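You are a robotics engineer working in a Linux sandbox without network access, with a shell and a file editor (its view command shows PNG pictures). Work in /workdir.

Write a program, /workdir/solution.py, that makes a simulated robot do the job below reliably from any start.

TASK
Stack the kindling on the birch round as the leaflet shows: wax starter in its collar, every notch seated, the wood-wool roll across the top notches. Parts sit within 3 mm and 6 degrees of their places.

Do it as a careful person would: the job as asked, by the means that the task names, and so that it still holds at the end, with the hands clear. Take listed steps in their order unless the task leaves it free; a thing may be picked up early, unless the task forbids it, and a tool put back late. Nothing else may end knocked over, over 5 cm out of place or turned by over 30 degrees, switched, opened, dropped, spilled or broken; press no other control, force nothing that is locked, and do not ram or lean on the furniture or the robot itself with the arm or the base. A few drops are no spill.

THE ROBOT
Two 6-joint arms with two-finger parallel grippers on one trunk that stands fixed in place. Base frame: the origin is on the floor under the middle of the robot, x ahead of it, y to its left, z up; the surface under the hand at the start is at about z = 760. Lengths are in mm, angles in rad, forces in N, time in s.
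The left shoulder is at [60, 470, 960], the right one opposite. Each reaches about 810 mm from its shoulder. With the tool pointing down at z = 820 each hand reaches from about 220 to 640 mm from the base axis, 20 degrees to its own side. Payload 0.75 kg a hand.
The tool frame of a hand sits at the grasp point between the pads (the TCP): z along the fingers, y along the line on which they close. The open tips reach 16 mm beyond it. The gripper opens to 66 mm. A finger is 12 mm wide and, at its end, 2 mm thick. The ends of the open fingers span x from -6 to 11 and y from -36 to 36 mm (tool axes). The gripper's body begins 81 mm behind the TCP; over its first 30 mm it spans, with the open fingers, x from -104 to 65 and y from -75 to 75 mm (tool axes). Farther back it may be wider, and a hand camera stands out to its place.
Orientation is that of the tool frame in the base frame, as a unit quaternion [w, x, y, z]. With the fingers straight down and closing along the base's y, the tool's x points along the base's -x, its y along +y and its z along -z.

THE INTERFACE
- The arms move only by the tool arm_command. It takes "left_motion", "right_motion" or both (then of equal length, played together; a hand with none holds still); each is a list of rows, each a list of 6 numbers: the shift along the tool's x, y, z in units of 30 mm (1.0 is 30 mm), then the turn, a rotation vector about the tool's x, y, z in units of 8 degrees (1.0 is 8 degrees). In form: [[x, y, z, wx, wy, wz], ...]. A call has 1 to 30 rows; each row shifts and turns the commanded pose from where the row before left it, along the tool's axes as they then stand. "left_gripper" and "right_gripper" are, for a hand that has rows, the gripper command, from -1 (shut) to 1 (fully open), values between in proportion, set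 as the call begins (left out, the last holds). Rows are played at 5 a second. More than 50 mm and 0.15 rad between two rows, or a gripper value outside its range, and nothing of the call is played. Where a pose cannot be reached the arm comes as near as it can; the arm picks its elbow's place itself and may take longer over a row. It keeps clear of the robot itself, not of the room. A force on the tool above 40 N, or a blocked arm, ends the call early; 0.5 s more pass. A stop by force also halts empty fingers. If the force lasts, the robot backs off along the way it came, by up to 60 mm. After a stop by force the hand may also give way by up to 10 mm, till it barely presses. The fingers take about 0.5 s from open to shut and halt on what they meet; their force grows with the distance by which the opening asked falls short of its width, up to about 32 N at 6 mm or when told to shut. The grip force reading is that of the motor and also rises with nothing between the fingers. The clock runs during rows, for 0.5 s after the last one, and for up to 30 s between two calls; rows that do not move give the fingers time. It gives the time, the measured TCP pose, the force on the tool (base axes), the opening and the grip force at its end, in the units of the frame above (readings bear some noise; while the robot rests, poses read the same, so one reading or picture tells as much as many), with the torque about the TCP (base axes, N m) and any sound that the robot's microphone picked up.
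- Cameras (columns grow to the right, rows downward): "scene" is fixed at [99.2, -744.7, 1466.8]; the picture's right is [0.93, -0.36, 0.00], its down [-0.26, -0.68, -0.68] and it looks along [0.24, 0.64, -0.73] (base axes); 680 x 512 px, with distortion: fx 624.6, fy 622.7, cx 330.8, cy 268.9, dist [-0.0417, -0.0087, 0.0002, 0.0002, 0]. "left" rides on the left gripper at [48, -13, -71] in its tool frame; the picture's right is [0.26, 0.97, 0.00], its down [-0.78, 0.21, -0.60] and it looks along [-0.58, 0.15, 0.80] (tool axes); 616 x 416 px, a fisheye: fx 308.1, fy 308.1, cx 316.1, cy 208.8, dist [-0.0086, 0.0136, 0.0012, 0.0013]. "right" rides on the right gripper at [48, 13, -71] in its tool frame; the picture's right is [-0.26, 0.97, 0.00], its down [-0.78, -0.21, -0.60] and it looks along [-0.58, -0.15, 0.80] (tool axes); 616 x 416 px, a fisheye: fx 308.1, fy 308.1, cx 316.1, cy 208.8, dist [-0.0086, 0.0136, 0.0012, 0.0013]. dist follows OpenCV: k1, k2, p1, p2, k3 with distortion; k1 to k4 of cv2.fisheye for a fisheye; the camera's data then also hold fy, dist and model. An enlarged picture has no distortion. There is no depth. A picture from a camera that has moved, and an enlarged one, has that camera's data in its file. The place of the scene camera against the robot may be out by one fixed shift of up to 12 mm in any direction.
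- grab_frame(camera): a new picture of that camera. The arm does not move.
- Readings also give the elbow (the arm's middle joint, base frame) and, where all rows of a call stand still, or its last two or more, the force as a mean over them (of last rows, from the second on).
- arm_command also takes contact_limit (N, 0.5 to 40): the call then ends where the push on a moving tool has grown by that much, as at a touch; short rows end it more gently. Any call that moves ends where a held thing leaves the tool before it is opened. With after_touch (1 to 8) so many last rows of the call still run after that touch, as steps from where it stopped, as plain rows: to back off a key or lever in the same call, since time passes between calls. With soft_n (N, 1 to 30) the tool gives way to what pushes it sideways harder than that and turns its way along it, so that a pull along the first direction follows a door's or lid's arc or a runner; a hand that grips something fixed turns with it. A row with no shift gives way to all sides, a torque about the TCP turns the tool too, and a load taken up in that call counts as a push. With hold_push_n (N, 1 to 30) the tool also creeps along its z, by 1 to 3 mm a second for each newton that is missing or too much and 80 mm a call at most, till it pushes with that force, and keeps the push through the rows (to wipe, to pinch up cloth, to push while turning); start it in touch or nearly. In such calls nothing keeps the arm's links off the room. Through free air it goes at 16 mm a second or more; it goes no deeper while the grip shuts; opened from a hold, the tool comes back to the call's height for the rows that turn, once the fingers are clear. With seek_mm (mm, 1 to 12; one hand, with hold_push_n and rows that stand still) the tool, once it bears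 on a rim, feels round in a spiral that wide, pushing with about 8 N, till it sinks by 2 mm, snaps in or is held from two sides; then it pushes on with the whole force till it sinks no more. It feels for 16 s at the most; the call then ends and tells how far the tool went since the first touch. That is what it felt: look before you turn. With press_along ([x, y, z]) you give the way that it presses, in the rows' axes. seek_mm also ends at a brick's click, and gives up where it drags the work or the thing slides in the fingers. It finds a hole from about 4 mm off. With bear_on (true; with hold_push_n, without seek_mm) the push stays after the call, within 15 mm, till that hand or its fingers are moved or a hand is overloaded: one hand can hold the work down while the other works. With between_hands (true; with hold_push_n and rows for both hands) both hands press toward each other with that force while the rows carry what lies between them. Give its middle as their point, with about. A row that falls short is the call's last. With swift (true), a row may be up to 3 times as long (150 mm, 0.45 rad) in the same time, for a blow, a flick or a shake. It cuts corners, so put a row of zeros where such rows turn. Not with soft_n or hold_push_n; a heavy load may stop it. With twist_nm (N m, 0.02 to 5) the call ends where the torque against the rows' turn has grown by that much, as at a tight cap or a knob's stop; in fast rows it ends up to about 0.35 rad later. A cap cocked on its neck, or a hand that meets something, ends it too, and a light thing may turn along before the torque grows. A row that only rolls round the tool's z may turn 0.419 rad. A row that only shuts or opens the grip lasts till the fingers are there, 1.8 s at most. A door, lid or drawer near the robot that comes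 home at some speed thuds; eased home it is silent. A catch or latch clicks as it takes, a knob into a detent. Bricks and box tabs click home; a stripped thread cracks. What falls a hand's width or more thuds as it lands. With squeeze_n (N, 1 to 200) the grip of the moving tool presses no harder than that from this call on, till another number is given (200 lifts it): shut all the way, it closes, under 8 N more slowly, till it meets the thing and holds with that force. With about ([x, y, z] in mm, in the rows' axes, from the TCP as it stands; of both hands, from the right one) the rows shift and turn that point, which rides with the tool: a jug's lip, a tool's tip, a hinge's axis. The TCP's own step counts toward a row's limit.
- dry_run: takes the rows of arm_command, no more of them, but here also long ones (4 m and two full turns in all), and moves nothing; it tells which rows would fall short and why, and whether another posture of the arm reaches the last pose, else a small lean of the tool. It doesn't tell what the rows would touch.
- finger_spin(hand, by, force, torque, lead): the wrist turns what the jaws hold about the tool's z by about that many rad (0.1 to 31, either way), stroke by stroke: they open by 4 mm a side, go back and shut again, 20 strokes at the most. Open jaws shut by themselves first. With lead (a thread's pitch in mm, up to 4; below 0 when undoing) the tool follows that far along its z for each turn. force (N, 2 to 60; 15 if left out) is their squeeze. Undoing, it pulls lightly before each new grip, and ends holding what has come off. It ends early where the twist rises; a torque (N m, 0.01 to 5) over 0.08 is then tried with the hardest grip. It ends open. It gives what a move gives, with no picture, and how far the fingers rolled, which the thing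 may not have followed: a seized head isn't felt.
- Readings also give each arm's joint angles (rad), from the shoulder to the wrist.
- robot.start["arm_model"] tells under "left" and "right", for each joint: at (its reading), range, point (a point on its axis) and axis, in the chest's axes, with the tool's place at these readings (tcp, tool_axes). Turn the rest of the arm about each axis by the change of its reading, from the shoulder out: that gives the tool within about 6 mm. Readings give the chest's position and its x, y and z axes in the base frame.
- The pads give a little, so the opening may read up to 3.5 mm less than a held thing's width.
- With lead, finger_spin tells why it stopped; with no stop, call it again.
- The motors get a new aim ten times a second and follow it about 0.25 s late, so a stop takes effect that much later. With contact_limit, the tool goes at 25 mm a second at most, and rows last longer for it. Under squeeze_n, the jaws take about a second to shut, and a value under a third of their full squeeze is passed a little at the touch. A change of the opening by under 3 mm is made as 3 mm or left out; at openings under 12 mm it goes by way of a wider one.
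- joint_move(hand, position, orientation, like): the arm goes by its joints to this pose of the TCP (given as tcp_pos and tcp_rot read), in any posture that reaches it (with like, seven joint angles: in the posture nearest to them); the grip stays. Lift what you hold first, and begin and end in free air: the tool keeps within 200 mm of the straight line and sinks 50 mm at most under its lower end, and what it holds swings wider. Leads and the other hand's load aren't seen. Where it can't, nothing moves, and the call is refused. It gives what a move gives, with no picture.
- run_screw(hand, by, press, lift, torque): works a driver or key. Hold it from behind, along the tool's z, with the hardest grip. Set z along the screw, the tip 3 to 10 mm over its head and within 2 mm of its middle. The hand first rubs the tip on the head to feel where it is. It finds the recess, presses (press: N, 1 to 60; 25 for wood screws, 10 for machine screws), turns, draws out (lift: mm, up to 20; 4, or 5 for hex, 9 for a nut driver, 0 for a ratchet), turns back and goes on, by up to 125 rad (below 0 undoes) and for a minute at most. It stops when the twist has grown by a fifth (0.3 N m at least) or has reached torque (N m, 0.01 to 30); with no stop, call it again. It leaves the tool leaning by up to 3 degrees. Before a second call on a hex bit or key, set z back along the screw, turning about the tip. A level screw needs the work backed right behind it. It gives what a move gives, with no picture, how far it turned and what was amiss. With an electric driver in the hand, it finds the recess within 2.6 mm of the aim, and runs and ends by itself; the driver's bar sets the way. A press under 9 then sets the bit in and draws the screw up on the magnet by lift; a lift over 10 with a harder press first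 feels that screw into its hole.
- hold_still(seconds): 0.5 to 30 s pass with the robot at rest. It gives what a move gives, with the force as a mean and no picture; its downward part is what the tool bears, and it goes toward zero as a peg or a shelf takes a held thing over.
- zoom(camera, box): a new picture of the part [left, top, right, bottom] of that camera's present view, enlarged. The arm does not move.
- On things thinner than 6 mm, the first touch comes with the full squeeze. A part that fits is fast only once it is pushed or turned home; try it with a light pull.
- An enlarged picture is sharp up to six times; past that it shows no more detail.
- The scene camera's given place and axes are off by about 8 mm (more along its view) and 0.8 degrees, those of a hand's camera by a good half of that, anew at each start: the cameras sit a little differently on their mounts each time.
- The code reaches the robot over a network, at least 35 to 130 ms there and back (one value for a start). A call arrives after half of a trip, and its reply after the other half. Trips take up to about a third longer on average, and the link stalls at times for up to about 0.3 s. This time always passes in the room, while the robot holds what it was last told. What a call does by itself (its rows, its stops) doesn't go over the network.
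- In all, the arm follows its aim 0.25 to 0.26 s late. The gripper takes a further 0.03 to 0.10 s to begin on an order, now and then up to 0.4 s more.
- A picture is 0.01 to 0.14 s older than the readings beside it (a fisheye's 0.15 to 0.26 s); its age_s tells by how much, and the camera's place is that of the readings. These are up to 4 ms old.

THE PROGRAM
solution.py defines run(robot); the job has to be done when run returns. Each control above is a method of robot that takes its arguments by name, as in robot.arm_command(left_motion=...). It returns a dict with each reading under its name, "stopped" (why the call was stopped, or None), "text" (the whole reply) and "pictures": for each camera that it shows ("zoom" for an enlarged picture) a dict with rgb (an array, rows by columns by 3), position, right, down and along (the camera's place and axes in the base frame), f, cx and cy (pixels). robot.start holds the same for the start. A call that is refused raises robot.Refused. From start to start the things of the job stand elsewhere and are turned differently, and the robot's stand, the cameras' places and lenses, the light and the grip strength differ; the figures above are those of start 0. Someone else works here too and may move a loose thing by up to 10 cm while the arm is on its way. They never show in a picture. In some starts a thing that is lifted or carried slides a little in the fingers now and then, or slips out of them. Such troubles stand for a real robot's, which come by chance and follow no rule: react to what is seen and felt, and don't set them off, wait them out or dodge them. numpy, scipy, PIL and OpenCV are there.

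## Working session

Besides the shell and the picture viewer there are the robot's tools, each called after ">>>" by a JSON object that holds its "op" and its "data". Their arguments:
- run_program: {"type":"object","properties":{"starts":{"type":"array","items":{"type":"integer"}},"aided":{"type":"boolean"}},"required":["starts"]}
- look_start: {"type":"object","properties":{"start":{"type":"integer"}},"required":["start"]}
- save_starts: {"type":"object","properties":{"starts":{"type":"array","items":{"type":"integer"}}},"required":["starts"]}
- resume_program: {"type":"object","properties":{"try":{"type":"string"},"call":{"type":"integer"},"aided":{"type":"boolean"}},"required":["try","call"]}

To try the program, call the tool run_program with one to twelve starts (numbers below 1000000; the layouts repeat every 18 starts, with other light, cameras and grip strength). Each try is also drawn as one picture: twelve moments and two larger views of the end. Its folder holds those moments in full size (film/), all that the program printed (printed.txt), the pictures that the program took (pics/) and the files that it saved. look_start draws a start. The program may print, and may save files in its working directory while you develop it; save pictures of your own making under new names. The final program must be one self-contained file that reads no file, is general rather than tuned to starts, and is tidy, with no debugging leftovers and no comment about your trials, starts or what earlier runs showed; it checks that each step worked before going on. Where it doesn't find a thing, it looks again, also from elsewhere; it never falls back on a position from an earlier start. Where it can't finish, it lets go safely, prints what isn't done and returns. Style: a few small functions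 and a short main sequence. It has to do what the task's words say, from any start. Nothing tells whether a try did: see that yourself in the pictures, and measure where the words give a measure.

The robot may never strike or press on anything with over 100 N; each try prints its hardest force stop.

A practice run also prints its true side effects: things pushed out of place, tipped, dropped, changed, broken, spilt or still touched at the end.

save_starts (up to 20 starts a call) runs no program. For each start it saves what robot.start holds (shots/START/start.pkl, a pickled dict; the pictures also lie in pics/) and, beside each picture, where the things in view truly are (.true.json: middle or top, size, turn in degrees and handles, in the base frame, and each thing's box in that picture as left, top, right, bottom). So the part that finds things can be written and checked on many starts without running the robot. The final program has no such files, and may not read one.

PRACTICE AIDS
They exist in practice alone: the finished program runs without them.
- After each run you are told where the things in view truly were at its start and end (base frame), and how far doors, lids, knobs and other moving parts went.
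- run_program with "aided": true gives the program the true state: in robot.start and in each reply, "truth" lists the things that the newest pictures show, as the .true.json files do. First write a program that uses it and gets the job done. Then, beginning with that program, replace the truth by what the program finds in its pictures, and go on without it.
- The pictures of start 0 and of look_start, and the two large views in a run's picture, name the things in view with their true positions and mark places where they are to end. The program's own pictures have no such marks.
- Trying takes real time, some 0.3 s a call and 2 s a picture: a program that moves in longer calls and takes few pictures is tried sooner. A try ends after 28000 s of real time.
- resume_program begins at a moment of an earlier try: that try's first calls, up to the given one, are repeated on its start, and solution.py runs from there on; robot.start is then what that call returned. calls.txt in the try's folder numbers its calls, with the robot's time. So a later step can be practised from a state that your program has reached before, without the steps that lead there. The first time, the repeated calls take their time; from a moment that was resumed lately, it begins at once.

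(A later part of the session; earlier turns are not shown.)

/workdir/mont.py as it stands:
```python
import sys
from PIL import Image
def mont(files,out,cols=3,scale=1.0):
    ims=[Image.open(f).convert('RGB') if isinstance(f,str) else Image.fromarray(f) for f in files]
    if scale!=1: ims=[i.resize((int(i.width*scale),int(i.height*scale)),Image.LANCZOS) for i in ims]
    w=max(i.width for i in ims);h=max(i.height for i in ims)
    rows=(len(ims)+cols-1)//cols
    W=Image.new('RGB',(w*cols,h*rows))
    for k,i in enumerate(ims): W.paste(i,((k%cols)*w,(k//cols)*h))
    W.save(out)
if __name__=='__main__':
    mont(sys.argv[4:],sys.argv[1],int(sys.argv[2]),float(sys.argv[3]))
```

```bash
cd /workdir; cut -c1-500 runs/004_start0/printed.txt | head -70; ls runs/004_start0/pics | head
```

```text
100 900 every row is in reach
100 870 every row is in reach
100 860 every row is in reach
100 850 every row is in reach
100 840 left hand would fall short: row 1 (row 1: the arm would meet the robot's body; short by 13.0 mm and 0.0 rad; no clear posture reaches the last pose from here)
100 830 left hand would fall short: row 1 (row 1: the arm would meet the robot's body; short by 25.0 mm and 0.0 rad; no clear posture reaches the last pose from here)
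100 820 left hand would fall short: row 1 (row 1: the arm would meet the robot's body; short by 38.0 mm and 0.0 rad; no clear posture reaches the last pose from here)
(400, -20, 820) every row is in reach
(400, -40, 820) left hand would fall short: row 1 (row 1: joint 2 at its end (1 is at the shoulder); short by 30.0 mm and 0.0 rad; no clear posture reaches the last pose from here; it does with the tool turned by [-0.524, 0.0, 0.0] rad about the base axes)
(370, -60, 800) left hand would fall short: row 1 (row 1: joint 2 at its end (1 is at the shoulder); short by 30.0 mm and 0.0 rad; no clear posture reaches the last pose from here; it does with the tool turned by [-0.524, 0.0, 0.0] rad about the base axes)
(460, 20, 850) left hand would fall short: row 1 (row 1: joint 2 at its end (1 is at the shoulder); short by 12.0 mm and 0.0 rad; no clear posture reaches the last pose from here; it does with the tool turned by [-0.192, -0.192, 0.0] rad about the base axes)
(480, 40, 900) left hand would fall short: row 1 (row 1: the arm is stretched; short by 32.0 mm and 0.0 rad; no clear posture reaches the last pose from here; it does with the tool turned by [-0.524, 0.0, 0.0] rad about the base axes)
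(300, -80, 800) every row is in reach
dict_keys(['stopped', 'text', 'every row is in reach', 'pictures'])
go t 3.1 pos [339.8 148.9 898.8] err [-0.2 -1.1 -1.2] rot [0.23 0.46 0.23] F [4.3, -3.9, -0.4] None []
time: 3.1
left_tcp_pos: [339.8, 148.9, 898.8]
left_tcp_rot: [-0.004, -0.002, 1.0, 0.002]
left_wrist_force: [4.3, -3.9, -0.4]
left_wrist_torque: [0.15, 0.06, 0.01]
left_grip_width: 66.0
left_grip_force: 0.1
left_joint angles: [0.852, 0.335, 0.0, 1.667, 0.005, 1.148, 0.852]
left_elbow: [162.0, 353.0, 1223.9]
right_tcp_pos: [335.3, -249.1, 1095.9]
right_tcp_rot: [-0.004, -0.001, 1.0, -0.004]
right_wrist_force: [0.8, 0.2, 0.2]
right_wrist_torque: [-0.07, 0.0, -0.01]
right_grip_width: 66.0
right_grip_force: 0.0
right_joint angles: [0.677, -0.007, 0.0, 1.459, 0.0, 1.702, 0.674]
right_elbow: [105.2, -434.1, 1260.1]
left joints allow a turn about the tool's z of: [3.84, -2.094]
chest position: [0.1, -0.0, 959.9]
chest axes: [[1.0, 0.0, 0.0], [0.0, 1.0, 0.0], [0.0, 0.0, 1.0]] 2.24524188041687
zero t 3.9 pos [339.7 149.1 898.5] err [-0.3 -0.9 -1.5] rot [0.23 0.46 0.11] F [2.9, -2.9, -0.2] None []
zero t 4.6 pos [339.7 149.1 898.5] err [-0.3 -0.9 -1.5] rot [0.23 0.46 0.11] F [2.0, -3.1, -0.9] None []
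zero t 5.4 pos [339.7 149.1 898.5] err [-0.3 -0.9 -1.5] rot [0.23 0.46 0.11] F [2.2, -3.0, -0.6] None []
hold t 6.9 pos [339.6 149.2 898.6] err [-0.4 -0.8 -1.4] rot [0.11 0.46 0.11] F [2.3, -2.7, -0.3] None []
ax0 1 t 7.7 pos [339.8 149.  898.7] err [-1.7 -1.  -1.3] rot [0.11 0.46 0.11] F [0.9, -2.1, 0.9] None []
ax0 1 t 8.4 pos [341.  149.4 899.1] err [-2.  -0.6 -0.9] rot [0.   0.46 0.11] F [-1.2, 2.8, -1.2] None []
ax0 1 t 9.2 pos [342.6 149.5 899.8] err [-1.9 -0.5 -0.2] rot [-0.11  0.23  0.11] F [-2.7, 3.6, -1.0] None []
ax0 1 t 9.9 pos [344.2 149.2 901. ] err [-1.8 -0.8  1. ] rot [-0.34  0.11  0.11] F [-4.1, 4.0, -1.5] None []
ax0 1 t 10.7 pos [346.1 149.  902.3] err [-1.4 -1.   2.3] rot [-0.34  0.    0.23] F [-3.7, 3.7, -0.6] None []
ax0 1 t 11.4 pos [347.3 148.9 902.3] err [-1.7 -1.1  2.3] rot [-0.34  0.    0.23] F [-4.4, 4.7, -1.1] None []
ax0 -1 t 12.2 pos [347.4 148.9 902.3] err [-0.1 -1.1  2.3] rot [-0.34  0.    0.23] F [-1.1, 2.5, -0.1] None []
ax0 -1 t 12.9 pos [347.4 148.9 902.3] err [ 1.4 -1.1  2.3] rot [-0.34  0.    0.23] F [0.8, -1.7, 0.2] None []
ax0 -1 t 13.7 pos [346.9 149.2 902. ] err [ 2.4 -0.8  2. ] rot [-0.34  0.11  0.11] F [2.4, -2.8, 0.6] None []
ax0 -1 t 14.5 pos [344.  149.6 900. ] err [ 1.  -0.4  0. ] rot [-0.11  0.34  0.11] F [3.4, -3.5, 0.2] None []
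ax0 -1 t 15.2 pos [342.1 149.4 898.7] err [ 0.6 -0.6 -1.3] rot [0.   0.34 0.  ] F [3.5, -4.4, -0.2] None []
ax0 -1 t 16.0 pos [340.  149.8 897.3] err [ 0.  -0.2 -2.7] rot [0.23 0.46 0.  ] F [4.2, -4.6, -0.4] None []
ax1 1 t 16.7 pos [339.6 150.3 896.7] err [-0.4 -1.2 -3.3] rot [0.34 0.57 0.  ] F [3.8, -5.0, -0.5] None []
ax1 1 t 17.5 pos [338.5 151.3 894.9] err [-1.5 -1.7 -5.1] rot [0.34 0.69 0.  ] F [4.4, -5.9, -0.7] None []
ax1 1 t 18.2 pos [338.4 152.5 894.9] err [-1.6 -2.  -5.1] rot [0.46 0.8  0.11] F [5.8, -6.4, -0.9] None []
ax1 1 t 19.0 pos [338.6 154.8 895.1] err [-1.4 -1.2 -4.9] rot [0.46 0.8  0.11] F [5.3, -6.2, -0.9] None []
ax1 1 t 19.7 pos [339.1 155.6 895.4] err [-0.9 -1.9 -4.6] rot [0.46 0.8  0.11] F [5.2, -6.3, -1.1] None []
ax1 1 t 20.5 pos [338.9 157.4 894.4] err [-1.1 -1.6 -5.6] rot [0.46 0.8  0.11] F [4.7, -5.9, -1.2] None []
ax1 -1 t 21.2 pos [338.9 157.9 894.9] err [-1.1  0.4 -5.1] rot [0.46 0.8  0.23] F [3.3, -3.4, -1.2] None []
ax1 -1 t 22.0 pos [338.8 157.4 895.2] err [-1.2  1.4 -4.8] rot [0.46 0.69 0.23] F [0.3, 0.2, -2.5] None []
ax1 -1 t 22.8 pos [339.2 156.2 896.2] err [-0.8  1.7 -3.8] rot [0.23 0.57 0.11] F [-0.3, 1.0, -1.9] None []
ax1 -1 t 23.5 pos [339.8 155.3 897.4] err [-0.2  2.3 -2.6] rot [0.11 0.46 0.11] F [-0.8, 2.3, -3.2] None []
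ax1 -1 t 24.3 pos [339.4 153.7 898.3] err [-0.6  2.2 -1.7] rot [0.   0.34 0.11] F [-2.0, 2.6, -1.9] None []
ax1 -1 t 25.0 pos [339.1 151.5 900.2] err [-0.9  1.5  0.2] rot [-0.11  0.34  0.  ] F [-2.7, 3.6, -1.9] None []
ax2 1 t 25.8 pos [339.3 150.8 901. ] err [-0.7  0.8 -0.5] rot [-0.23  0.23  0.  ] F [-2.6, 3.0, -1.5] None []
ax2 1 t 26.5 pos [339.2 150.9 901.1] err [-0.8  0.9 -1.9] rot [-0.11  0.34  0.  ] F [-2.5, 3.0, -1.3] None []
ax2 1 t 27.3 pos [339.2 150.6 902.3] err [-0.8  0.6 -2.2] rot [0.   0.34 0.  ] F [-2.7, 1.8, -1.7] None []
ax2 1 t 28.1 pos [339.1 150.8 903.1] err [-0.9  0.8 -2.9] rot [0.   0.34 0.  ] F [-2.3, 1.9, -1.2] None []
ax2 1 t 28.9 pos [338.7 151.2 903.2] err [-1.3  1.2 -4.3] rot [0.11 0.46 0.  ] F [0.3, -0.2, -2.2] None []
ax2 1 t 29.6 pos [338.8 151.2 903.8] err [-1.2  1.2 -5.2] rot [0.23 0.57 0.  ] F [-0.1, 1.7, -2.0] None []
ax2 -1 t 30.4 pos [338.8 151.2 904. ] err [-1.2  1.2 -3.5] rot [0.23 0.57 0.  ] F [-0.3, -0.2, -1.3] None []
000_left.json
000_left.png
000_right.json
000_right.png
000_scene.json
000_scene.png
```

```bash
cd /workdir; cat > geo1.py <<'E'
import json,numpy as np,cv2
from PIL import Image
def load(n):
    c=json.load(open(f'runs/003_start0/pics/{n:03d}_zoom.json')); im=np.array(Image.open(f'runs/003_start0/z_{names[n-1]}.png').convert('RGB'))
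    return c,im
names=['leafA','leafB','leafC','leafD','leafE','leafF','leafG','leaf','round','sticks','st2','st3','green','r','l']
def rect(c,im,o,u,v,w,h,s):
    a,b=np.meshgrid(np.arange(w*s)/s-w/2,np.arange(h*s)/s-h/2)
    P=np.array(o)+a[...,None]*np.array(u)+b[...,None]*np.array(v)-np.array(c['position'])
    x=P@c['right'];y=P@c['down'];z=P@c['along']
    out=cv2.remap(im,(c['f']*x/z+c['cx']).astype('f4'),(c['f']*y/z+c['cy']).astype('f4'),cv2.INTER_CUBIC)
    return out
c,im=load(11); A=rect(c,im,[370,-420,787],[1,0,0],[0,-1,0],240,200,4)
c,im=load(12); B=rect(c,im,[370,-310,787],[1,0,0],[0,-1,0],240,200,4)
c,im=load(9); C=rect(c,im,[388,-73,808],[1,0,0],[0,-1,0],240,240,4)
c,im=load(9); D=rect(c,im,[388,-73,786],[1,0,0],[0,-1,0],240,240,4)
from mont import mont
mont([A,B,C,D],'pics/m1.png',2)
E
python3 geo1.py
```

```text
(no output)
```

View /workdir/pics/m1.png

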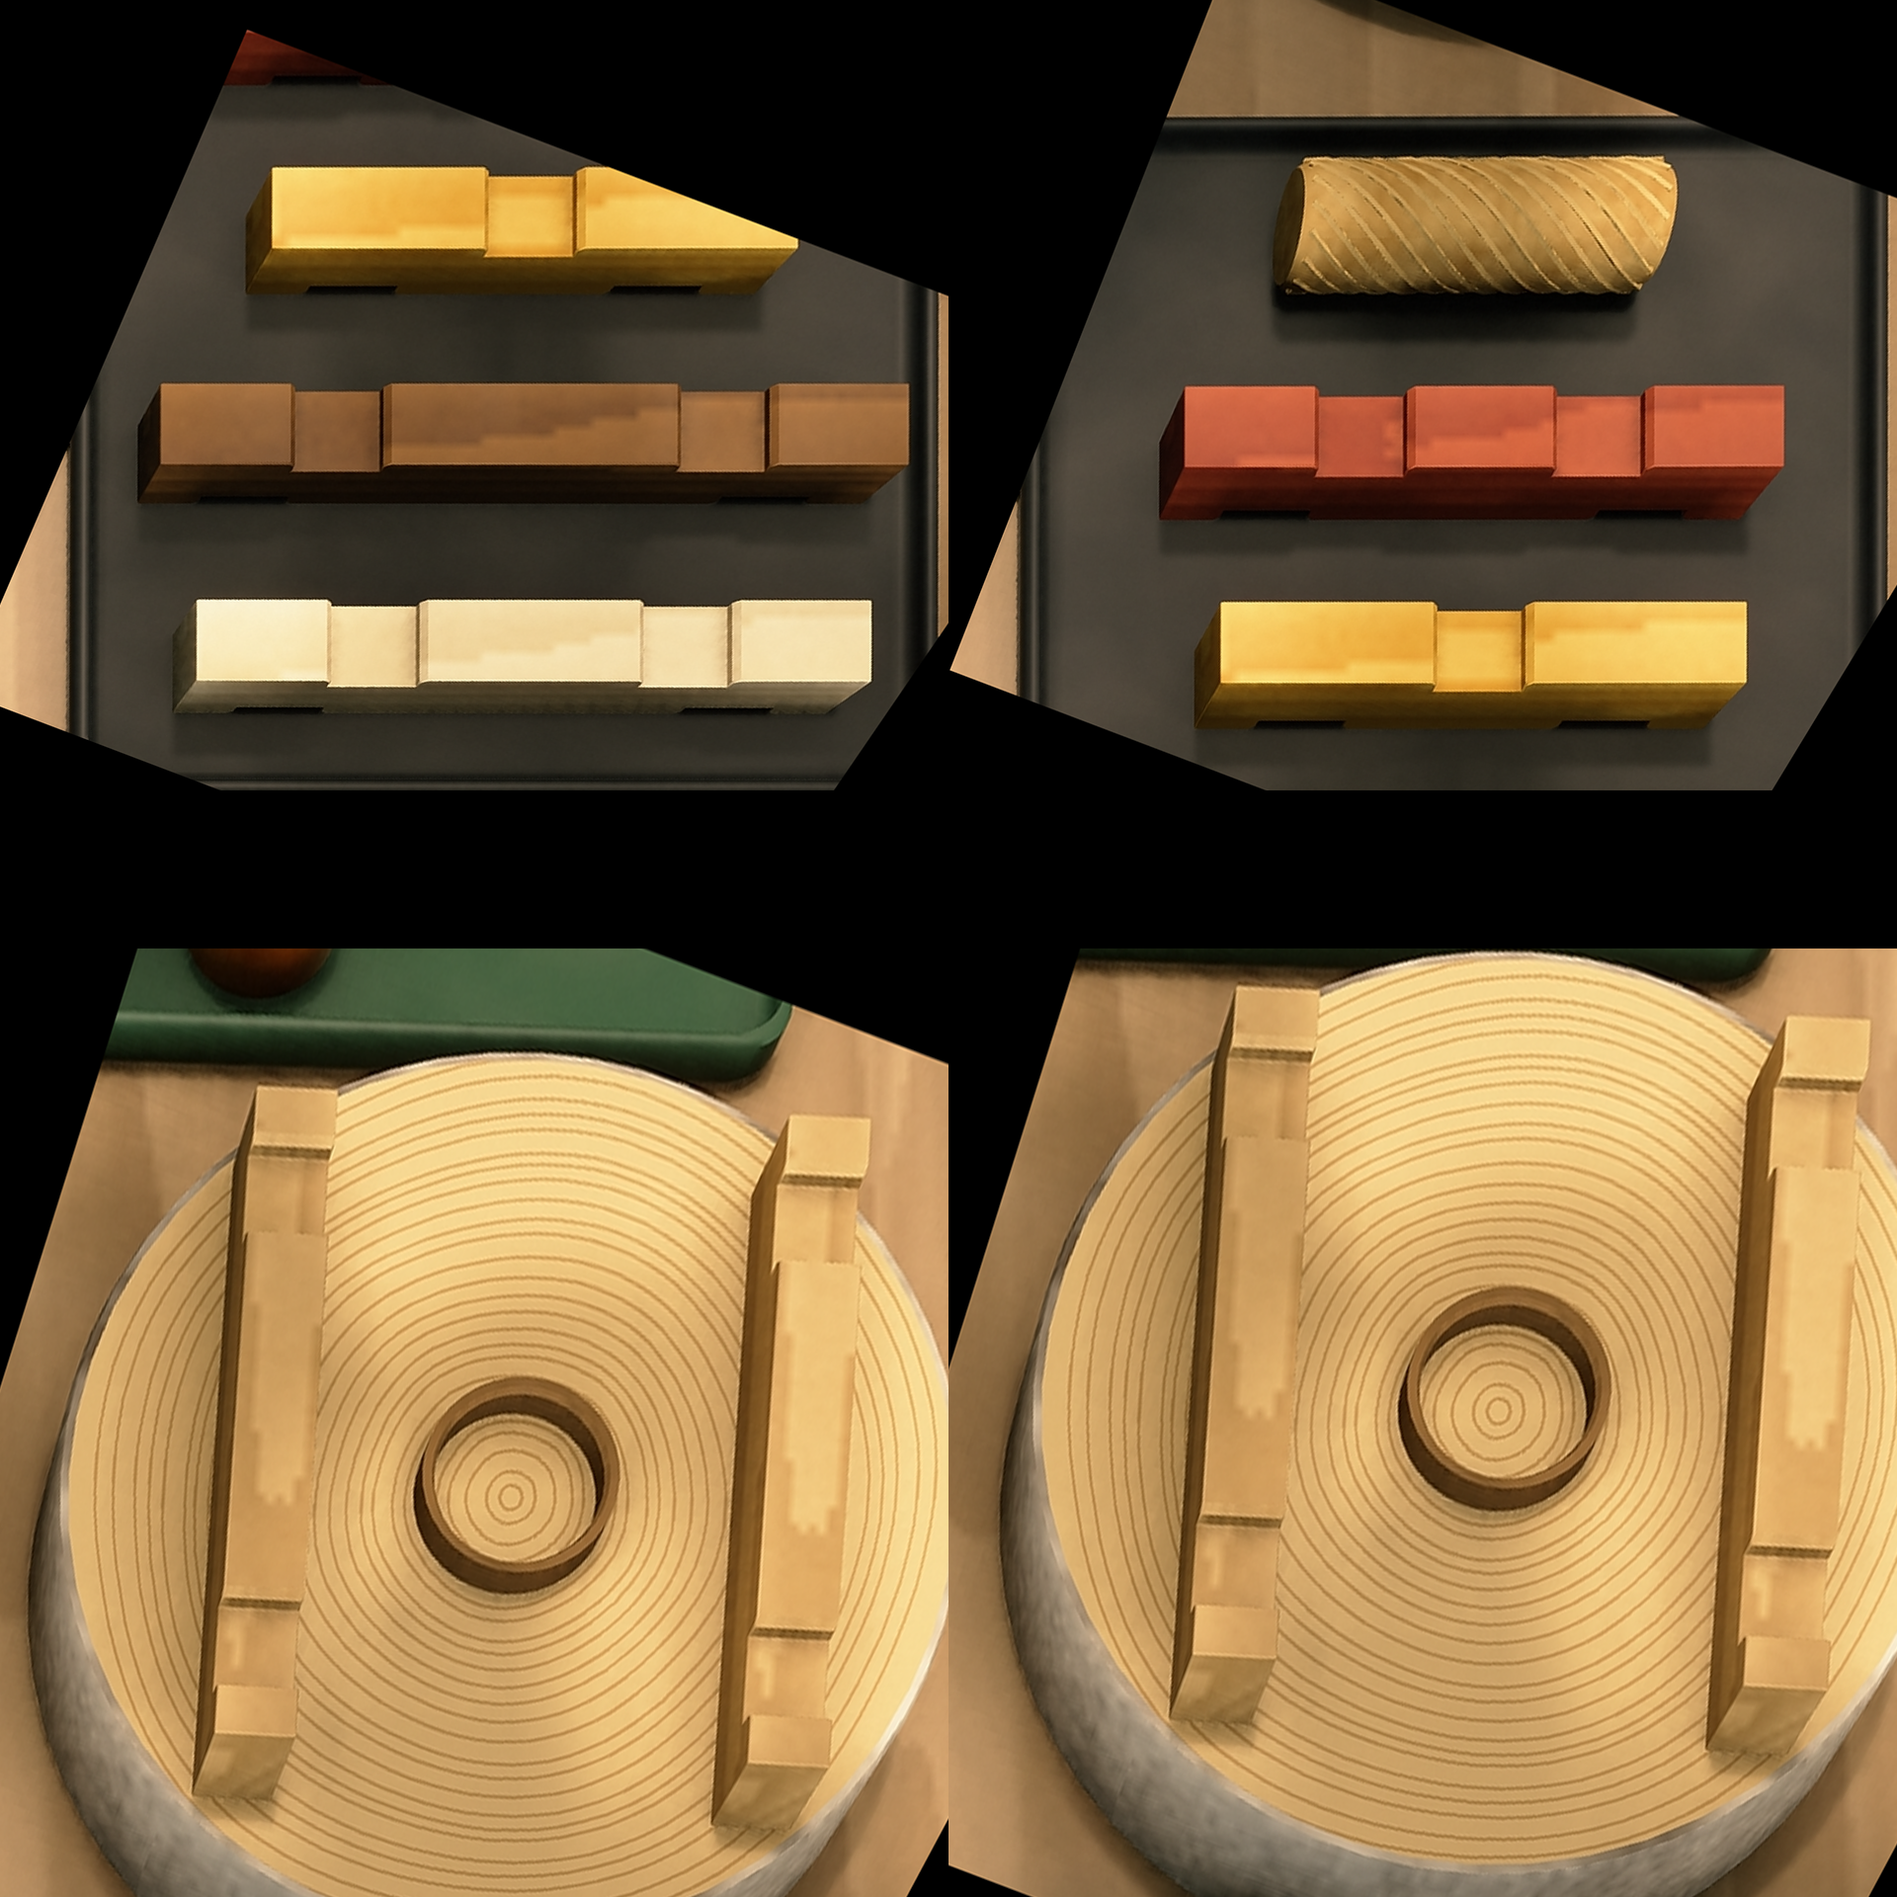

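```bash
cd /workdir; cat > solution.py <<'E'
import numpy as np, time, pickle
from scipy.spatial.transform import Rotation as Rot
np.set_printoptions(precision=2,suppress=True,linewidth=200)
def pose(r,h):
    q=r[h+'_tcp_rot']; return np.array(r[h+'_tcp_pos']),Rot.from_quat([q[1],q[2],q[3],q[0]])
DOWN=Rot.from_matrix(np.diag([-1.,1,-1]))
def rows(p0,R0,p1,R1,n):
    out=[];rv=(R0.inv()*R1).as_rotvec()/n;R=R0
    for i in range(n):
        out.append(list(R.inv().apply((p1-p0)/n)/30)+list(np.degrees(rv)/8));R=R*Rot.from_rotvec(rv)
    return [[float(v) for v in r] for r in out]
def run(robot):
    log=[]
    cmd={h:pose(robot.start,h) for h in('left','right')}
    last={}
    def go(h,p,yaw=0,g=None,step=25,**k):
        p=np.array(p,float);R=Rot.from_euler('z',yaw,degrees=True)*DOWN
        p0,R0=cmd[h]
        n=int(max(np.linalg.norm(p-p0)/step,(R0.inv()*R).magnitude()/0.12,2))+1
        a={h+'_motion':rows(p0,R0,p,R,min(n,30))}
        if g is not None:a[h+'_gripper']=g
        r=robot.arm_command(**a,**k);cmd[h]=(p,R);last['r']=r
        print(h,p,yaw,'err',pose(r,h)[0]-p,r[h+'_grip_width'],r[h+'_grip_force'],r[h+'_wrist_force'],r['stopped'])
        return r
    def snap(h,tag,boxes=()):
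        t=time.time()
        r=robot.grab_frame(camera=h);log.append((tag,h,last['r'],r))
        if len(log)==1: print(r['text'],r.keys())
        for b in boxes:
            r=robot.zoom(camera=h,box=b);log.append((tag+'z',h,last['r'],r))
            print(b,r['text'],{k:v for k,v in r['pictures']['zoom'].items() if k in('f','cx','cy')},r['pictures']['zoom']['rgb'].shape)
        print('pic time',time.time()-t)
    T=robot.start['truth']
    get=lambda n:sorted([t for t in T if n in t['name']],key=lambda t:-t['centre'][1])
    rd=np.array(get('round')[0]['centre']); h='left' if rd[1]>0 else 'right'; o='right' if h=='left' else 'left'; s=1 if h=='left' else -1
    go(o,[300,-s*330,950])
    go(h,[rd[0]-90,rd[1],950],g=1); snap(h,'round950',[[0,0,616,416],[150,0,470,320]])
    go(h,[rd[0]-60,rd[1],880]); snap(h,'round880',[[100,0,516,416],[170,100,270,200],[380,150,480,250]])
    st=np.array(get('birch stick')[0 if s>0 else 1]['centre'])
    go(h,[st[0]-50,st[1],880]); snap(h,'tray880',[[100,0,516,416]])
    go(h,[st[0],st[1],820],g=0.3); snap(h,'tray820',[[100,0,516,416]])
    go(h,[st[0],st[1],790],step=10); snap(h,'tray790')
    go(h,[st[0],st[1],790],g=-1); snap(h,'grip')
    go(h,[st[0],st[1],880]); snap(h,'lift',[[100,0,516,416],[220,0,420,200]])
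    go(h,[rd[0],rd[1]+s*56,880]); snap(h,'over880',[[100,0,516,416]])
    go(h,[rd[0],rd[1]+s*56,845]); snap(h,'over845',[[100,0,516,416]])
    go(h,[rd[0],rd[1],880],yaw=-90*s); snap(h,'over880r',[[100,0,516,416]])
    go(h,[rd[0]-47,rd[1],850],yaw=-90*s); snap(h,'over850r',[[100,0,516,416]])
    go(h,[rd[0]-47,rd[1],910],yaw=-90*s)
    go(h,[120,0,910],yaw=-90*s); snap(h,'deck910')
    for z in (880,870,865,860,856,852):
        r=go(h,[120,0,z],yaw=-90*s)
    print(r['text'])
    go(h,[120,0,852],yaw=-90*s,g=0.5);snap(h,'deckopen')
    go(h,[120,s*45,920],yaw=-90*s,g=1);snap(h,'deck920',[[100,0,516,416]])
    r=robot.grab_frame(camera='scene');print([t for t in r['truth'] if 'birch stick' in t['name']])
    pickle.dump(log,open('log.pkl','wb'))
E
```

```text
(no output)
```

>>> {"op": "run_program", "data": {"starts": [0,13], "aided": true}}

```text
start 0: the program ran to its end; ended at 40 s after 51 calls; force stops 0; side effects: kindling birch0 is still touched; picture: runs/005_start0/film.png
truly, at the start (base frame, mm): birch round middle [388.0, -73.0, 784.0], turned -94.0 degrees; notched oak stick middle [373.0, 317.0, 776.0], turned 177.0 degrees; notched oak stick middle [370.0, -415.0, 776.0], turned -180.0 degrees; notched birch stick middle [370.0, -468.0, 776.0], turned -180.0 degrees; notched birch stick middle [368.0, 211.0, 776.0], turned 177.0 degrees; notched cherry stick middle [371.0, 264.0, 776.0], turned 177.0 degrees; notched cherry stick middle [370.0, -309.0, 776.0], turned -180.0 degrees; notched pine stick middle [370.0, -362.0, 776.0], turned -180.0 degrees; notched pine stick middle [366.0, 158.0, 776.0], turned 177.0 degrees; wax starter middle [333.0, 103.0, 777.0], turned 87.0 degrees; wood-wool roll middle [370.0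, -254.0, 779.0], turned 90.0 degrees; green kindling tray middle [368.0, 209.0, 765.0], turned -93.0 degrees; black kindling tray middle [370.0, -360.0, 765.0], turned -90.0 degrees; kindling leaflet middle [648.0, -92.0, 893.0], turned -85.0 degrees; teaspoon middle [590.0, -440.0, 767.0], turned 170.0 degrees
truly, at the end (base frame, mm): birch round middle [388.0, -73.0, 784.0], turned -94.0 degrees; notched oak stick middle [373.0, 317.0, 776.0], turned 177.0 degrees; notched oak stick middle [370.0, -415.0, 776.0], turned -180.0 degrees; notched birch stick middle [125.0, -8.0, 844.0], turned -93.0 degrees; notched birch stick middle [368.0, 211.0, 776.0], turned 177.0 degrees; notched cherry stick middle [371.0, 264.0, 776.0], turned 177.0 degrees; notched cherry stick middle [370.0, -309.0, 776.0], turned -180.0 degrees; notched pine stick middle [370.0, -362.0, 776.0], turned -180.0 degrees; notched pine stick middle [366.0, 158.0, 776.0], turned 177.0 degrees; wax starter middle [333.0, 103.0, 777.0], turned 87.0 degrees; wood-wool roll middle [370.0, -254.0, 779.0], turned 90.0 degrees; green kindling tray middle [368.0, 209.0, 765.0], turned -93.0 degrees; green shorts middle [393.0, 528.0, 792.0], its own corners (two of the hem, then the upper outer ends) [[400.0, 573.0, 768.0], [394.0, 470.0, 767.0], [382.0, 479.0, 793.0], [348.0, 481.0, 767.0]], the middle of its top edge [403.0, 440.0, 803.0], 27% lying open; flat shorts basket middle [380.0, 515.0, 775.0], turned 90.0 degrees; left table drawer middle [410.0, 300.0, 650.0], slid to 0.0 (shut 0.0, open 330.0); remote louder key middle [584.0, 270.0, 784.0], slid to -0.0 (shut 0.0, open 2.0)
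truly, parts that move: left table drawer slides from 0 (shut) to 330 (open) mm: 0 at the start, 0 to 0 on the way, 0 at the end; right table drawer slides from 0 (shut) to 330 (open) mm: 0 at the start, 0 to 0 on the way, 0 at the end; remote louder key slides from 0 (shut) to 2 (open) mm: -0 at the start, -0 to -0 on the way, -0 at the end
8. -73. 880.] 90 err [-0.1 -2.5  1.3] 19.1 32.2 [-5.8, -7.6, -0.8] None
[100, 0, 516, 416] 0.99 times; it has an f, cx and cy of its own {'f': 305.9, 'cx': 325.1, 'cy': 309.6} (616, 616, 3)
pic time 1.5533208847045898
right [341. -73. 850.] 90 err [-0.1 -1.1 -9. ] 19.1 32.0 [6.6, 8.4, -3.2] None
[100, 0, 516, 416] 0.99 times; it has an f, cx and cy of its own {'f': 305.9, 'cx': 325.1, 'cy': 309.6} (616, 616, 3)
pic time 1.2371463775634766
right [341. -73. 910.] 90 err [ -1.4  -3.5 -13.8] 19.1 32.0 [-0.2, 0.2, -4.2] None
right [120.   0. 910.] 90 err [ 1.  -3.9 -4.3] 19.1 31.9 [-0.9, -7.7, -1.6] None
pic time 0.9019012451171875
right [120.   0. 880.] 90 err [1.6 0.3 2.4] 19.1 32.6 [0.1, 2.0, 2.7] None
right [120.   0. 870.] 90 err [1.9 0.7 2.6] 19.1 31.5 [-0.1, 2.2, 1.6] None
right [120.   0. 865.] 90 err [1.9 0.1 2.7] 19.1 32.1 [1.5, 1.3, 2.1] None
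right [120.   0. 860.] 90 err [ 1.8 -0.5  2. ] 19.1 32.3 [0.0, -0.5, 1.3] None
right [120.   0. 856.] 90 err [2.1 0.3 2.7] 19.1 31.9 [0.7, 0.4, 1.7] None
right [120.   0. 852.] 90 err [2.2 0.6 5.4] 19.1 31.9 [-0.7, -0.5, 8.4] None
time: 37.3
left_tcp_pos: [298.1, 329.9, 948.9]
left_tcp_rot: [-0.003, 0.0, 1.0, -0.005]
left_wrist_force: [1.6, -0.8, 0.4]
left_wrist_torque: [0.03, -0.03, 0.03]
left_grip_width: 66.0
left_grip_force: 0.1
left_joint angles: [0.524, -0.195, 0.0, 2.168, 0.012, 1.169, 0.517]
left_elbow: [59.9, 469.9, 1265.9]
right_tcp_pos: [122.2, 0.6, 857.4]
right_tcp_rot: [-0.005, 0.708, -0.706, 0.004]
right_wrist_force: [-0.7, -0.5, 8.4]
right_wrist_torque: [-0.32, 0.04, 0.04]
right_grip_width: 19.1
right_grip_force: 31.9
right_joint angles: [1.445, 0.536, 0.0, 1.485, -0.012, 1.119, -0.124]
right_elbow: [86.1, -267.1, 1187.9]
right joints allow a turn about the tool's z of: [3.142, -2.793]
chest position: [0.1, -0.0, 959.9]
chest axes: [[1.0, 0.0, 0.0], [0.0, 1.0, 0.0], [0.0, 0.0, 1.0]]
right [120.   0. 852.] 90 err [2.3 0.2 1.9] 49.2 0.0 [0.1, -0.2, 1.3] None
pic time 0.6303584575653076
right [120. -45. 920.] 90 err [ 1.   1.7 -7.3] 66.0 0.0 [1.1, 8.1, -1.1] None
[100, 0, 516, 416] 0.99 times; it has an f, cx and cy of its own {'f': 305.9, 'cx': 325.1, 'cy': 309.6} (616, 616, 3)
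pic time 1.2790324687957764
[{'name': 'notched birch stick', 'centre': [125.0, -8.0, 844.0], 'size': [164.0, 20.0, 22.0], 'yaw': -93.0, 'tilt': 0, 'foot_top_z': [833.0, 855.0]}, {'name': 'notched birch stick', 'centre': [368.0, 211.0, 776.0], 'size': [164.0, 20.0, 22.0], 'yaw': 177.0, 'tilt': 0, 'foot_top_z': [765.0, 787.0]}]

start 13: the program ran to its end; ended at 39 s after 51 calls; force stops 0; side effects: kindling birch1 is still touched; picture: runs/005_start13/film.png
truly, at the start (base frame, mm): birch round middle [373.0, 213.0, 784.0], turned -90.0 degrees; notched oak stick middle [374.0, 615.0, 776.0], turned -176.0 degrees; notched oak stick middle [370.0, -115.0, 776.0], turned -180.0 degrees; notched birch stick middle [370.0, -168.0, 776.0], turned -180.0 degrees; notched birch stick middle [382.0, 510.0, 776.0], turned -176.0 degrees; notched cherry stick middle [378.0, 562.0, 776.0], turned -176.0 degrees; notched cherry stick middle [370.0, -9.0, 776.0], turned 180.0 degrees; notched pine stick middle [370.0, -62.0, 776.0], turned -180.0 degrees; notched pine stick middle [386.0, 457.0, 776.0], turned -176.0 degrees; wax starter middle [360.0, 399.0, 777.0], turned 94.0 degrees; wood-wool roll middle [370.0, 46.0, 779.0], turned 90.0 degrees; black kindling tray middle [370.0, -60.0, 765.0], turned -90.0 degrees; right table drawer middle [410.0, -100.0, 650.0], slid to 0.0 (shut 0.0, open 330.0); teaspoon middle [590.0, -140.0, 767.0], turned 170.0 degrees; green kindling tray middle [382.0, 508.0, 765.0], turned -86.0 degrees; kindling leaflet middle [657.0, 183.0, 893.0], turned -90.0 degrees
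truly, at the end (base frame, mm): birch round middle [373.0, 213.0, 784.0], turned -90.0 degrees; notched oak stick middle [374.0, 615.0, 776.0], turned -176.0 degrees; notched oak stick middle [370.0, -115.0, 776.0], turned -180.0 degrees; notched birch stick middle [370.0, -168.0, 776.0], turned -180.0 degrees; notched birch stick middle [124.0, 1.0, 844.0], turned 86.0 degrees; notched cherry stick middle [378.0, 562.0, 776.0], turned -176.0 degrees; notched cherry stick middle [370.0, -9.0, 776.0], turned 180.0 degrees; notched pine stick middle [370.0, -62.0, 776.0], turned -180.0 degrees; notched pine stick middle [386.0, 457.0, 776.0], turned -176.0 degrees; wax starter middle [360.0, 399.0, 777.0], turned 94.0 degrees; wood-wool roll middle [370.0, 46.0, 779.0], turned 90.0 degrees; orange t-shirt middle [366.0, -376.0, 803.0], its own corners (two of the hem, then the upper outer ends) [[409.0, -295.0, 768.0], [435.0, -463.0, 778.0], [382.0, -441.0, 767.0], [365.0, -341.0, 767.0]], the middle of its top edge [308.0, -464.0, 773.0], 19% lying open; flat t-shirt basket middle [380.0, -365.0, 775.0], turned 90.0 degrees; black kindling tray middle [370.0, -60.0, 765.0], turned -90.0 degrees; mug middle [600.0, -420.0, 807.0], turned -70.0 degrees; mug middle [600.0, -260.0, 807.0], turned -120.0 degrees
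truly, parts that move: right table drawer slides from 0 (shut) to 330 (open) mm: 0 at the start, 0 to 0 on the way, 0 at the end; left table drawer slides from 0 (shut) to 330 (open) mm: 0 at the start, 0 to 0 on the way, 0 at the end; remote power key slides from 0 (shut) to 2 (open) mm: -0 at the start, -0 to -0 on the way, -0 at the end; remote louder key slides from 0 (shut) to 2 (open) mm: -0 at the start, -0 to -0 on the way, -0 at the end
373. 213. 880.] -90 err [ 0.3  2.4 -1.3] 19.2 33.1 [-4.3, 3.3, -0.8] None
[100, 0, 516, 416] 0.99 times; it has an f, cx and cy of its own {'f': 305.9, 'cx': 325.1, 'cy': 309.6} (616, 616, 3)
pic time 1.4093029499053955
left [326. 213. 850.] -90 err [ 1.6  1.7 -7. ] 19.2 33.1 [4.9, -4.6, -3.7] None
[100, 0, 516, 416] 0.99 times; it has an f, cx and cy of its own {'f': 305.9, 'cx': 325.1, 'cy': 309.6} (616, 616, 3)
pic time 1.4733471870422363
left [326. 213. 910.] -90 err [ -1.6   3.  -10.7] 19.2 32.9 [0.7, -0.1, -3.3] None
left [120.   0. 910.] -90 err [-0.2  4.  -1.9] 19.2 32.5 [-1.8, 6.6, -0.1] None
pic time 0.8101000785827637
left [120.   0. 880.] -90 err [0.2 1.3 0.7] 19.2 33.2 [0.4, -1.2, 1.9] None
left [120.   0. 870.] -90 err [0.5 0.3 2.3] 19.2 32.9 [0.5, 0.0, 2.5] None
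left [120.   0. 865.] -90 err [0.7 0.5 0.9] 19.2 32.9 [-0.7, -1.1, 1.9] None
left [120.   0. 860.] -90 err [0.8 0.6 2.2] 19.2 33.3 [0.5, -0.6, 2.6] None
left [120.   0. 856.] -90 err [1.2 0.4 5.2] 19.2 33.3 [-0.7, 1.8, 10.2] None
left [120.   0. 852.] -90 err [1.3 0.6 8.3] 19.2 33.5 [-0.2, 0.9, 15.8] None
time: 36.1
left_tcp_pos: [121.3, 0.6, 860.3]
left_tcp_rot: [0.004, 0.71, 0.705, 0.003]
left_wrist_force: [-0.2, 0.9, 15.8]
left_wrist_torque: [0.39, 0.22, -0.02]
left_grip_width: 19.2
left_grip_force: 33.5
left_joint angles: [1.445, 0.527, 0.0, 1.491, -0.009, 1.122, -0.129]
left_elbow: [86.0, 269.0, 1190.0]
right_tcp_pos: [297.7, -329.3, 948.8]
right_tcp_rot: [-0.004, 0.003, 1.0, 0.006]
right_wrist_force: [1.2, 1.1, 0.2]
right_wrist_torque: [-0.02, 0.03, 0.01]
right_grip_width: 65.9
right_grip_force: 0.1
right_joint angles: [0.524, -0.195, 0.0, 2.168, 0.017, 1.169, 0.522]
right_elbow: [60.1, -470.0, 1265.9]
left joints allow a turn about the tool's z of: [2.793, -3.142]
chest position: [0.1, 0.2, 960.1]
chest axes: [[1.0, 0.0, 0.0], [0.0, 1.0, 0.0], [0.0, 0.0, 1.0]]
left [120.   0. 852.] -90 err [1.4 1.7 0.9] 49.2 0.1 [0.1, 1.5, 2.7] None
pic time 0.644289493560791
left [120.  45. 920.] -90 err [  1.3   0.4 -10.2] 65.9 0.0 [1.5, -7.4, -3.1] None
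[100, 0, 516, 416] 0.99 times; it has an f, cx and cy of its own {'f': 305.9, 'cx': 325.1, 'cy': 309.6} (616, 616, 3)
pic time 1.238204002380371
[{'name': 'notched birch stick', 'centre': [370.0, -168.0, 776.0], 'size': [164.0, 20.0, 22.0], 'yaw': -180.0, 'tilt': 0, 'foot_top_z': [765.0, 787.0]}, {'name': 'notched birch stick', 'centre': [124.0, 1.0, 844.0], 'size': [164.0, 20.0, 22.0], 'yaw': 86.0, 'tilt': 0, 'foot_top_z': [833.0, 855.0]}]
```

```bash
cd /workdir; ls runs; cut -c1-400 runs/*_start13/printed.txt
```

```text
002_start1
003_start0
004_start0
005_start0
005_start13
right [ 300. -330.  950.] 0 err [-1.1  1.9 -1.3] 65.9 0.0 [4.5, 4.1, 1.0] None
left [283. 213. 950.] 0 err [ 0.9  4.3 -1.2] 65.9 0.0 [-2.6, 3.8, -0.5] None
taken dict_keys(['stopped', 'text', 'taken', 'truth', 'pictures'])
[0, 0, 616, 416] 0.47 times; it has an f, cx and cy of its own {'f': 143.6, 'cx': 307.8, 'cy': 307.8} (616, 616, 3)
[150, 0, 470, 320] 1.44 times; it has an f, cx and cy of its own {'f': 442.6, 'cx': 322.6, 'cy': 417.3} (616, 616, 3)
pic time 2.087655544281006
left [313. 213. 880.] 0 err [ 2.4 -1.5  4. ] 65.9 0.2 [0.5, -0.4, 2.2] None
[100, 0, 516, 416] 0.99 times; it has an f, cx and cy of its own {'f': 305.9, 'cx': 325.1, 'cy': 309.6} (616, 616, 3)
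[170, 100, 270, 200] 5.15 times; it has an f, cx and cy of its own {'f': 1586.6, 'cx': 855.4, 'cy': 649.1} (616, 616, 3)
[380, 150, 480, 250] 5.16 times; it has an f, cx and cy of its own {'f': 1590.3, 'cx': -334.8, 'cy': 359.7} (616, 616, 3)
pic time 2.30502986907959
left [332. 510. 880.] 0 err [-2.5 -3.9 -2.3] 65.9 0.1 [-4.5, -0.5, 0.7] None
[100, 0, 516, 416] 0.99 times; it has an f, cx and cy of its own {'f': 305.9, 'cx': 325.1, 'cy': 309.6} (616, 616, 3)
pic time 1.271167516708374
left [382. 510. 820.] 0 err [-1.8 -0.1  0.2] 42.9 0.1 [-3.5, 0.0, 2.1] None
[100, 0, 516, 416] 0.99 times; it has an f, cx and cy of its own {'f': 305.9, 'cx': 325.1, 'cy': 309.6} (616, 616, 3)
pic time 1.2795913219451904
left [382. 510. 790.] 0 err [ 2.4 -0.1  2.5] 42.9 0.0 [0.8, 0.3, 2.2] None
pic time 0.5809230804443359
left [382. 510. 790.] 0 err [ 2.4 -1.2  2. ] 19.2 33.2 [0.5, -0.5, 4.7] None
pic time 0.6282374858856201
left [382. 510. 880.] 0 err [-3.  -1.2 -9.5] 19.2 32.6 [0.6, 0.4, -4.8] None
[100, 0, 516, 416] 0.99 times; it has an f, cx and cy of its own {'f': 305.9, 'cx': 325.1, 'cy': 309.6} (616, 616, 3)
[220, 0, 420, 200] 2.45 times; it has an f, cx and cy of its own {'f': 753.8, 'cx': 294.9, 'cy': 637.4} (616, 616, 3)
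pic time 1.7956883907318115
left [373. 269. 880.] 0 err [0.2 1.1 0.1] 19.2 33.1 [-5.0, 2.7, -0.8] None
[100, 0, 516, 416] 0.99 times; it has an f, cx and cy of its own {'f': 305.9, 'cx': 325.1, 'cy': 309.6} (616, 616, 3)
pic time 1.3654682636260986
left [373. 269. 845.] 0 err [ 2.3 -0.1  4. ] 19.2 32.9 [0.5, 0.0, 2.5] None
[100, 0, 516, 416] 0.99 times; it has an f, cx and cy of its own {'f': 305.9, 'cx': 325.1, 'cy': 309.6} (616, 616, 3)
pic time 1.2181696891784668
left [373. 213. 880.] -90 err [ 0.3  2.4 -1.3] 19.2 33.1 [-4.3, 3.3, -0.8] None
[100, 0, 516, 416] 0.99 times; it has an f, cx and cy of its own {'f': 305.9, 'cx': 325.1, 'cy': 309.6} (616, 616, 3)
pic time 1.4093029499053955
left [326. 213. 850.] -90 err [ 1.6  1.7 -7. ] 19.2 33.1 [4.9, -4.6, -3.7] None
[100, 0, 516, 416] 0.99 times; it has an f, cx and cy of its own {'f': 305.9, 'cx': 325.1, 'cy': 309.6} (616, 616, 3)
pic time 1.4733471870422363
left [326. 213. 910.] -90 err [ -1.6   3.  -10.7] 19.2 32.9 [0.7, -0.1, -3.3] None
left [120.   0. 910.] -90 err [-0.2  4.  -1.9] 19.2 32.5 [-1.8, 6.6, -0.1] None
pic time 0.8101000785827637
left [120.   0. 880.] -90 err [0.2 1.3 0.7] 19.2 33.2 [0.4, -1.2, 1.9] None
left [120.   0. 870.] -90 err [0.5 0.3 2.3] 19.2 32.9 [0.5, 0.0, 2.5] None
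left [120.   0. 865.] -90 err [0.7 0.5 0.9] 19.2 32.9 [-0.7, -1.1, 1.9] None
left [120.   0. 860.] -90 err [0.8 0.6 2.2] 19.2 33.3 [0.5, -0.6, 2.6] None
left [120.   0. 856.] -90 err [1.2 0.4 5.2] 19.2 33.3 [-0.7, 1.8, 10.2] None
left [120.   0. 852.] -90 err [1.3 0.6 8.3] 19.2 33.5 [-0.2, 0.9, 15.8] None
time: 36.1
left_tcp_pos: [121.3, 0.6, 860.3]
left_tcp_rot: [0.004, 0.71, 0.705, 0.003]
left_wrist_force: [-0.2, 0.9, 15.8]
left_wrist_torque: [0.39, 0.22, -0.02]
left_grip_width: 19.2
left_grip_force: 33.5
left_joint angles: [1.445, 0.527, 0.0, 1.491, -0.009, 1.122, -0.129]
left_elbow: [86.0, 269.0, 1190.0]
right_tcp_pos: [297.7, -329.3, 948.8]
right_tcp_rot: [-0.004, 0.003, 1.0, 0.006]
right_wrist_force: [1.2, 1.1, 0.2]
right_wrist_torque: [-0.02, 0.03, 0.01]
right_grip_width: 65.9
right_grip_force: 0.1
right_joint angles: [0.524, -0.195, 0.0, 2.168, 0.017, 1.169, 0.522]
right_elbow: [60.1, -470.0, 1265.9]
left joints allow a turn about the tool's z of: [2.793, -3.142]
chest position: [0.1, 0.2, 960.1]
chest axes: [[1.0, 0.0, 0.0], [0.0, 1.0, 0.0], [0.0, 0.0, 1.0]]
left [120.   0. 852.] -90 err [1.4 1.7 0.9] 49.2 0.1 [0.1, 1.5, 2.7] None
pic time 0.644289493560791
left [120.  45. 920.] -90 err [  1.3   0.4 -10.2] 65.9 0.0 [1.5, -7.4, -3.1] None
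[100, 0, 516, 416] 0.99 times; it has an f, cx and cy of its own {'f': 305.9, 'cx': 325.1, 'cy': 309.6} (616, 616, 3)
pic time 1.238204002380371
[{'name': 'notched birch stick', 'centre': [370.0, -168.0, 776.0], 'size': [164.0, 20.0, 22.0], 'yaw': -180.0, 'tilt': 0, 'foot_top_z': [765.0, 787.0]}, {'name': 'notched birch stick', 'centre': [124.0, 1.0, 844.0], 'size': [164.0, 20.0, 22.0], 'yaw': 86.0, 'tilt': 0, 'foot_top_z': [833.0, 855.0]}]
```

```bash
cd /workdir; cat > showlog.py <<'E'
import pickle,sys,cv2,numpy as np
from mont import mont
def ims(f,sel=None):
    out=[]
    for i,(tag,h,rd,r) in enumerate(pickle.load(open(f,'rb'))):
        if sel is not None and i not in sel: continue
        p=list(r['pictures'].values())[0]; im=p['rgb'].copy()
        cv2.putText(im,f'{i} {tag}',(5,im.shape[0]-8),0,0.6,(0,255,255),2); out.append(im)
    return out
if __name__=='__main__':
    mont(ims(sys.argv[1],eval(sys.argv[3]) if len(sys.argv)>3 else None),sys.argv[2],3)
E
python3 showlog.py runs/005_start13/log.pkl pics/m1.png "[0,2,4,5,6,8,10,12,15]";python3 showlog.py runs/005_start13/log.pkl pics/m2.png "[16,18,19,20,22,23,24,26,27]"
```

```text
(no output)
```

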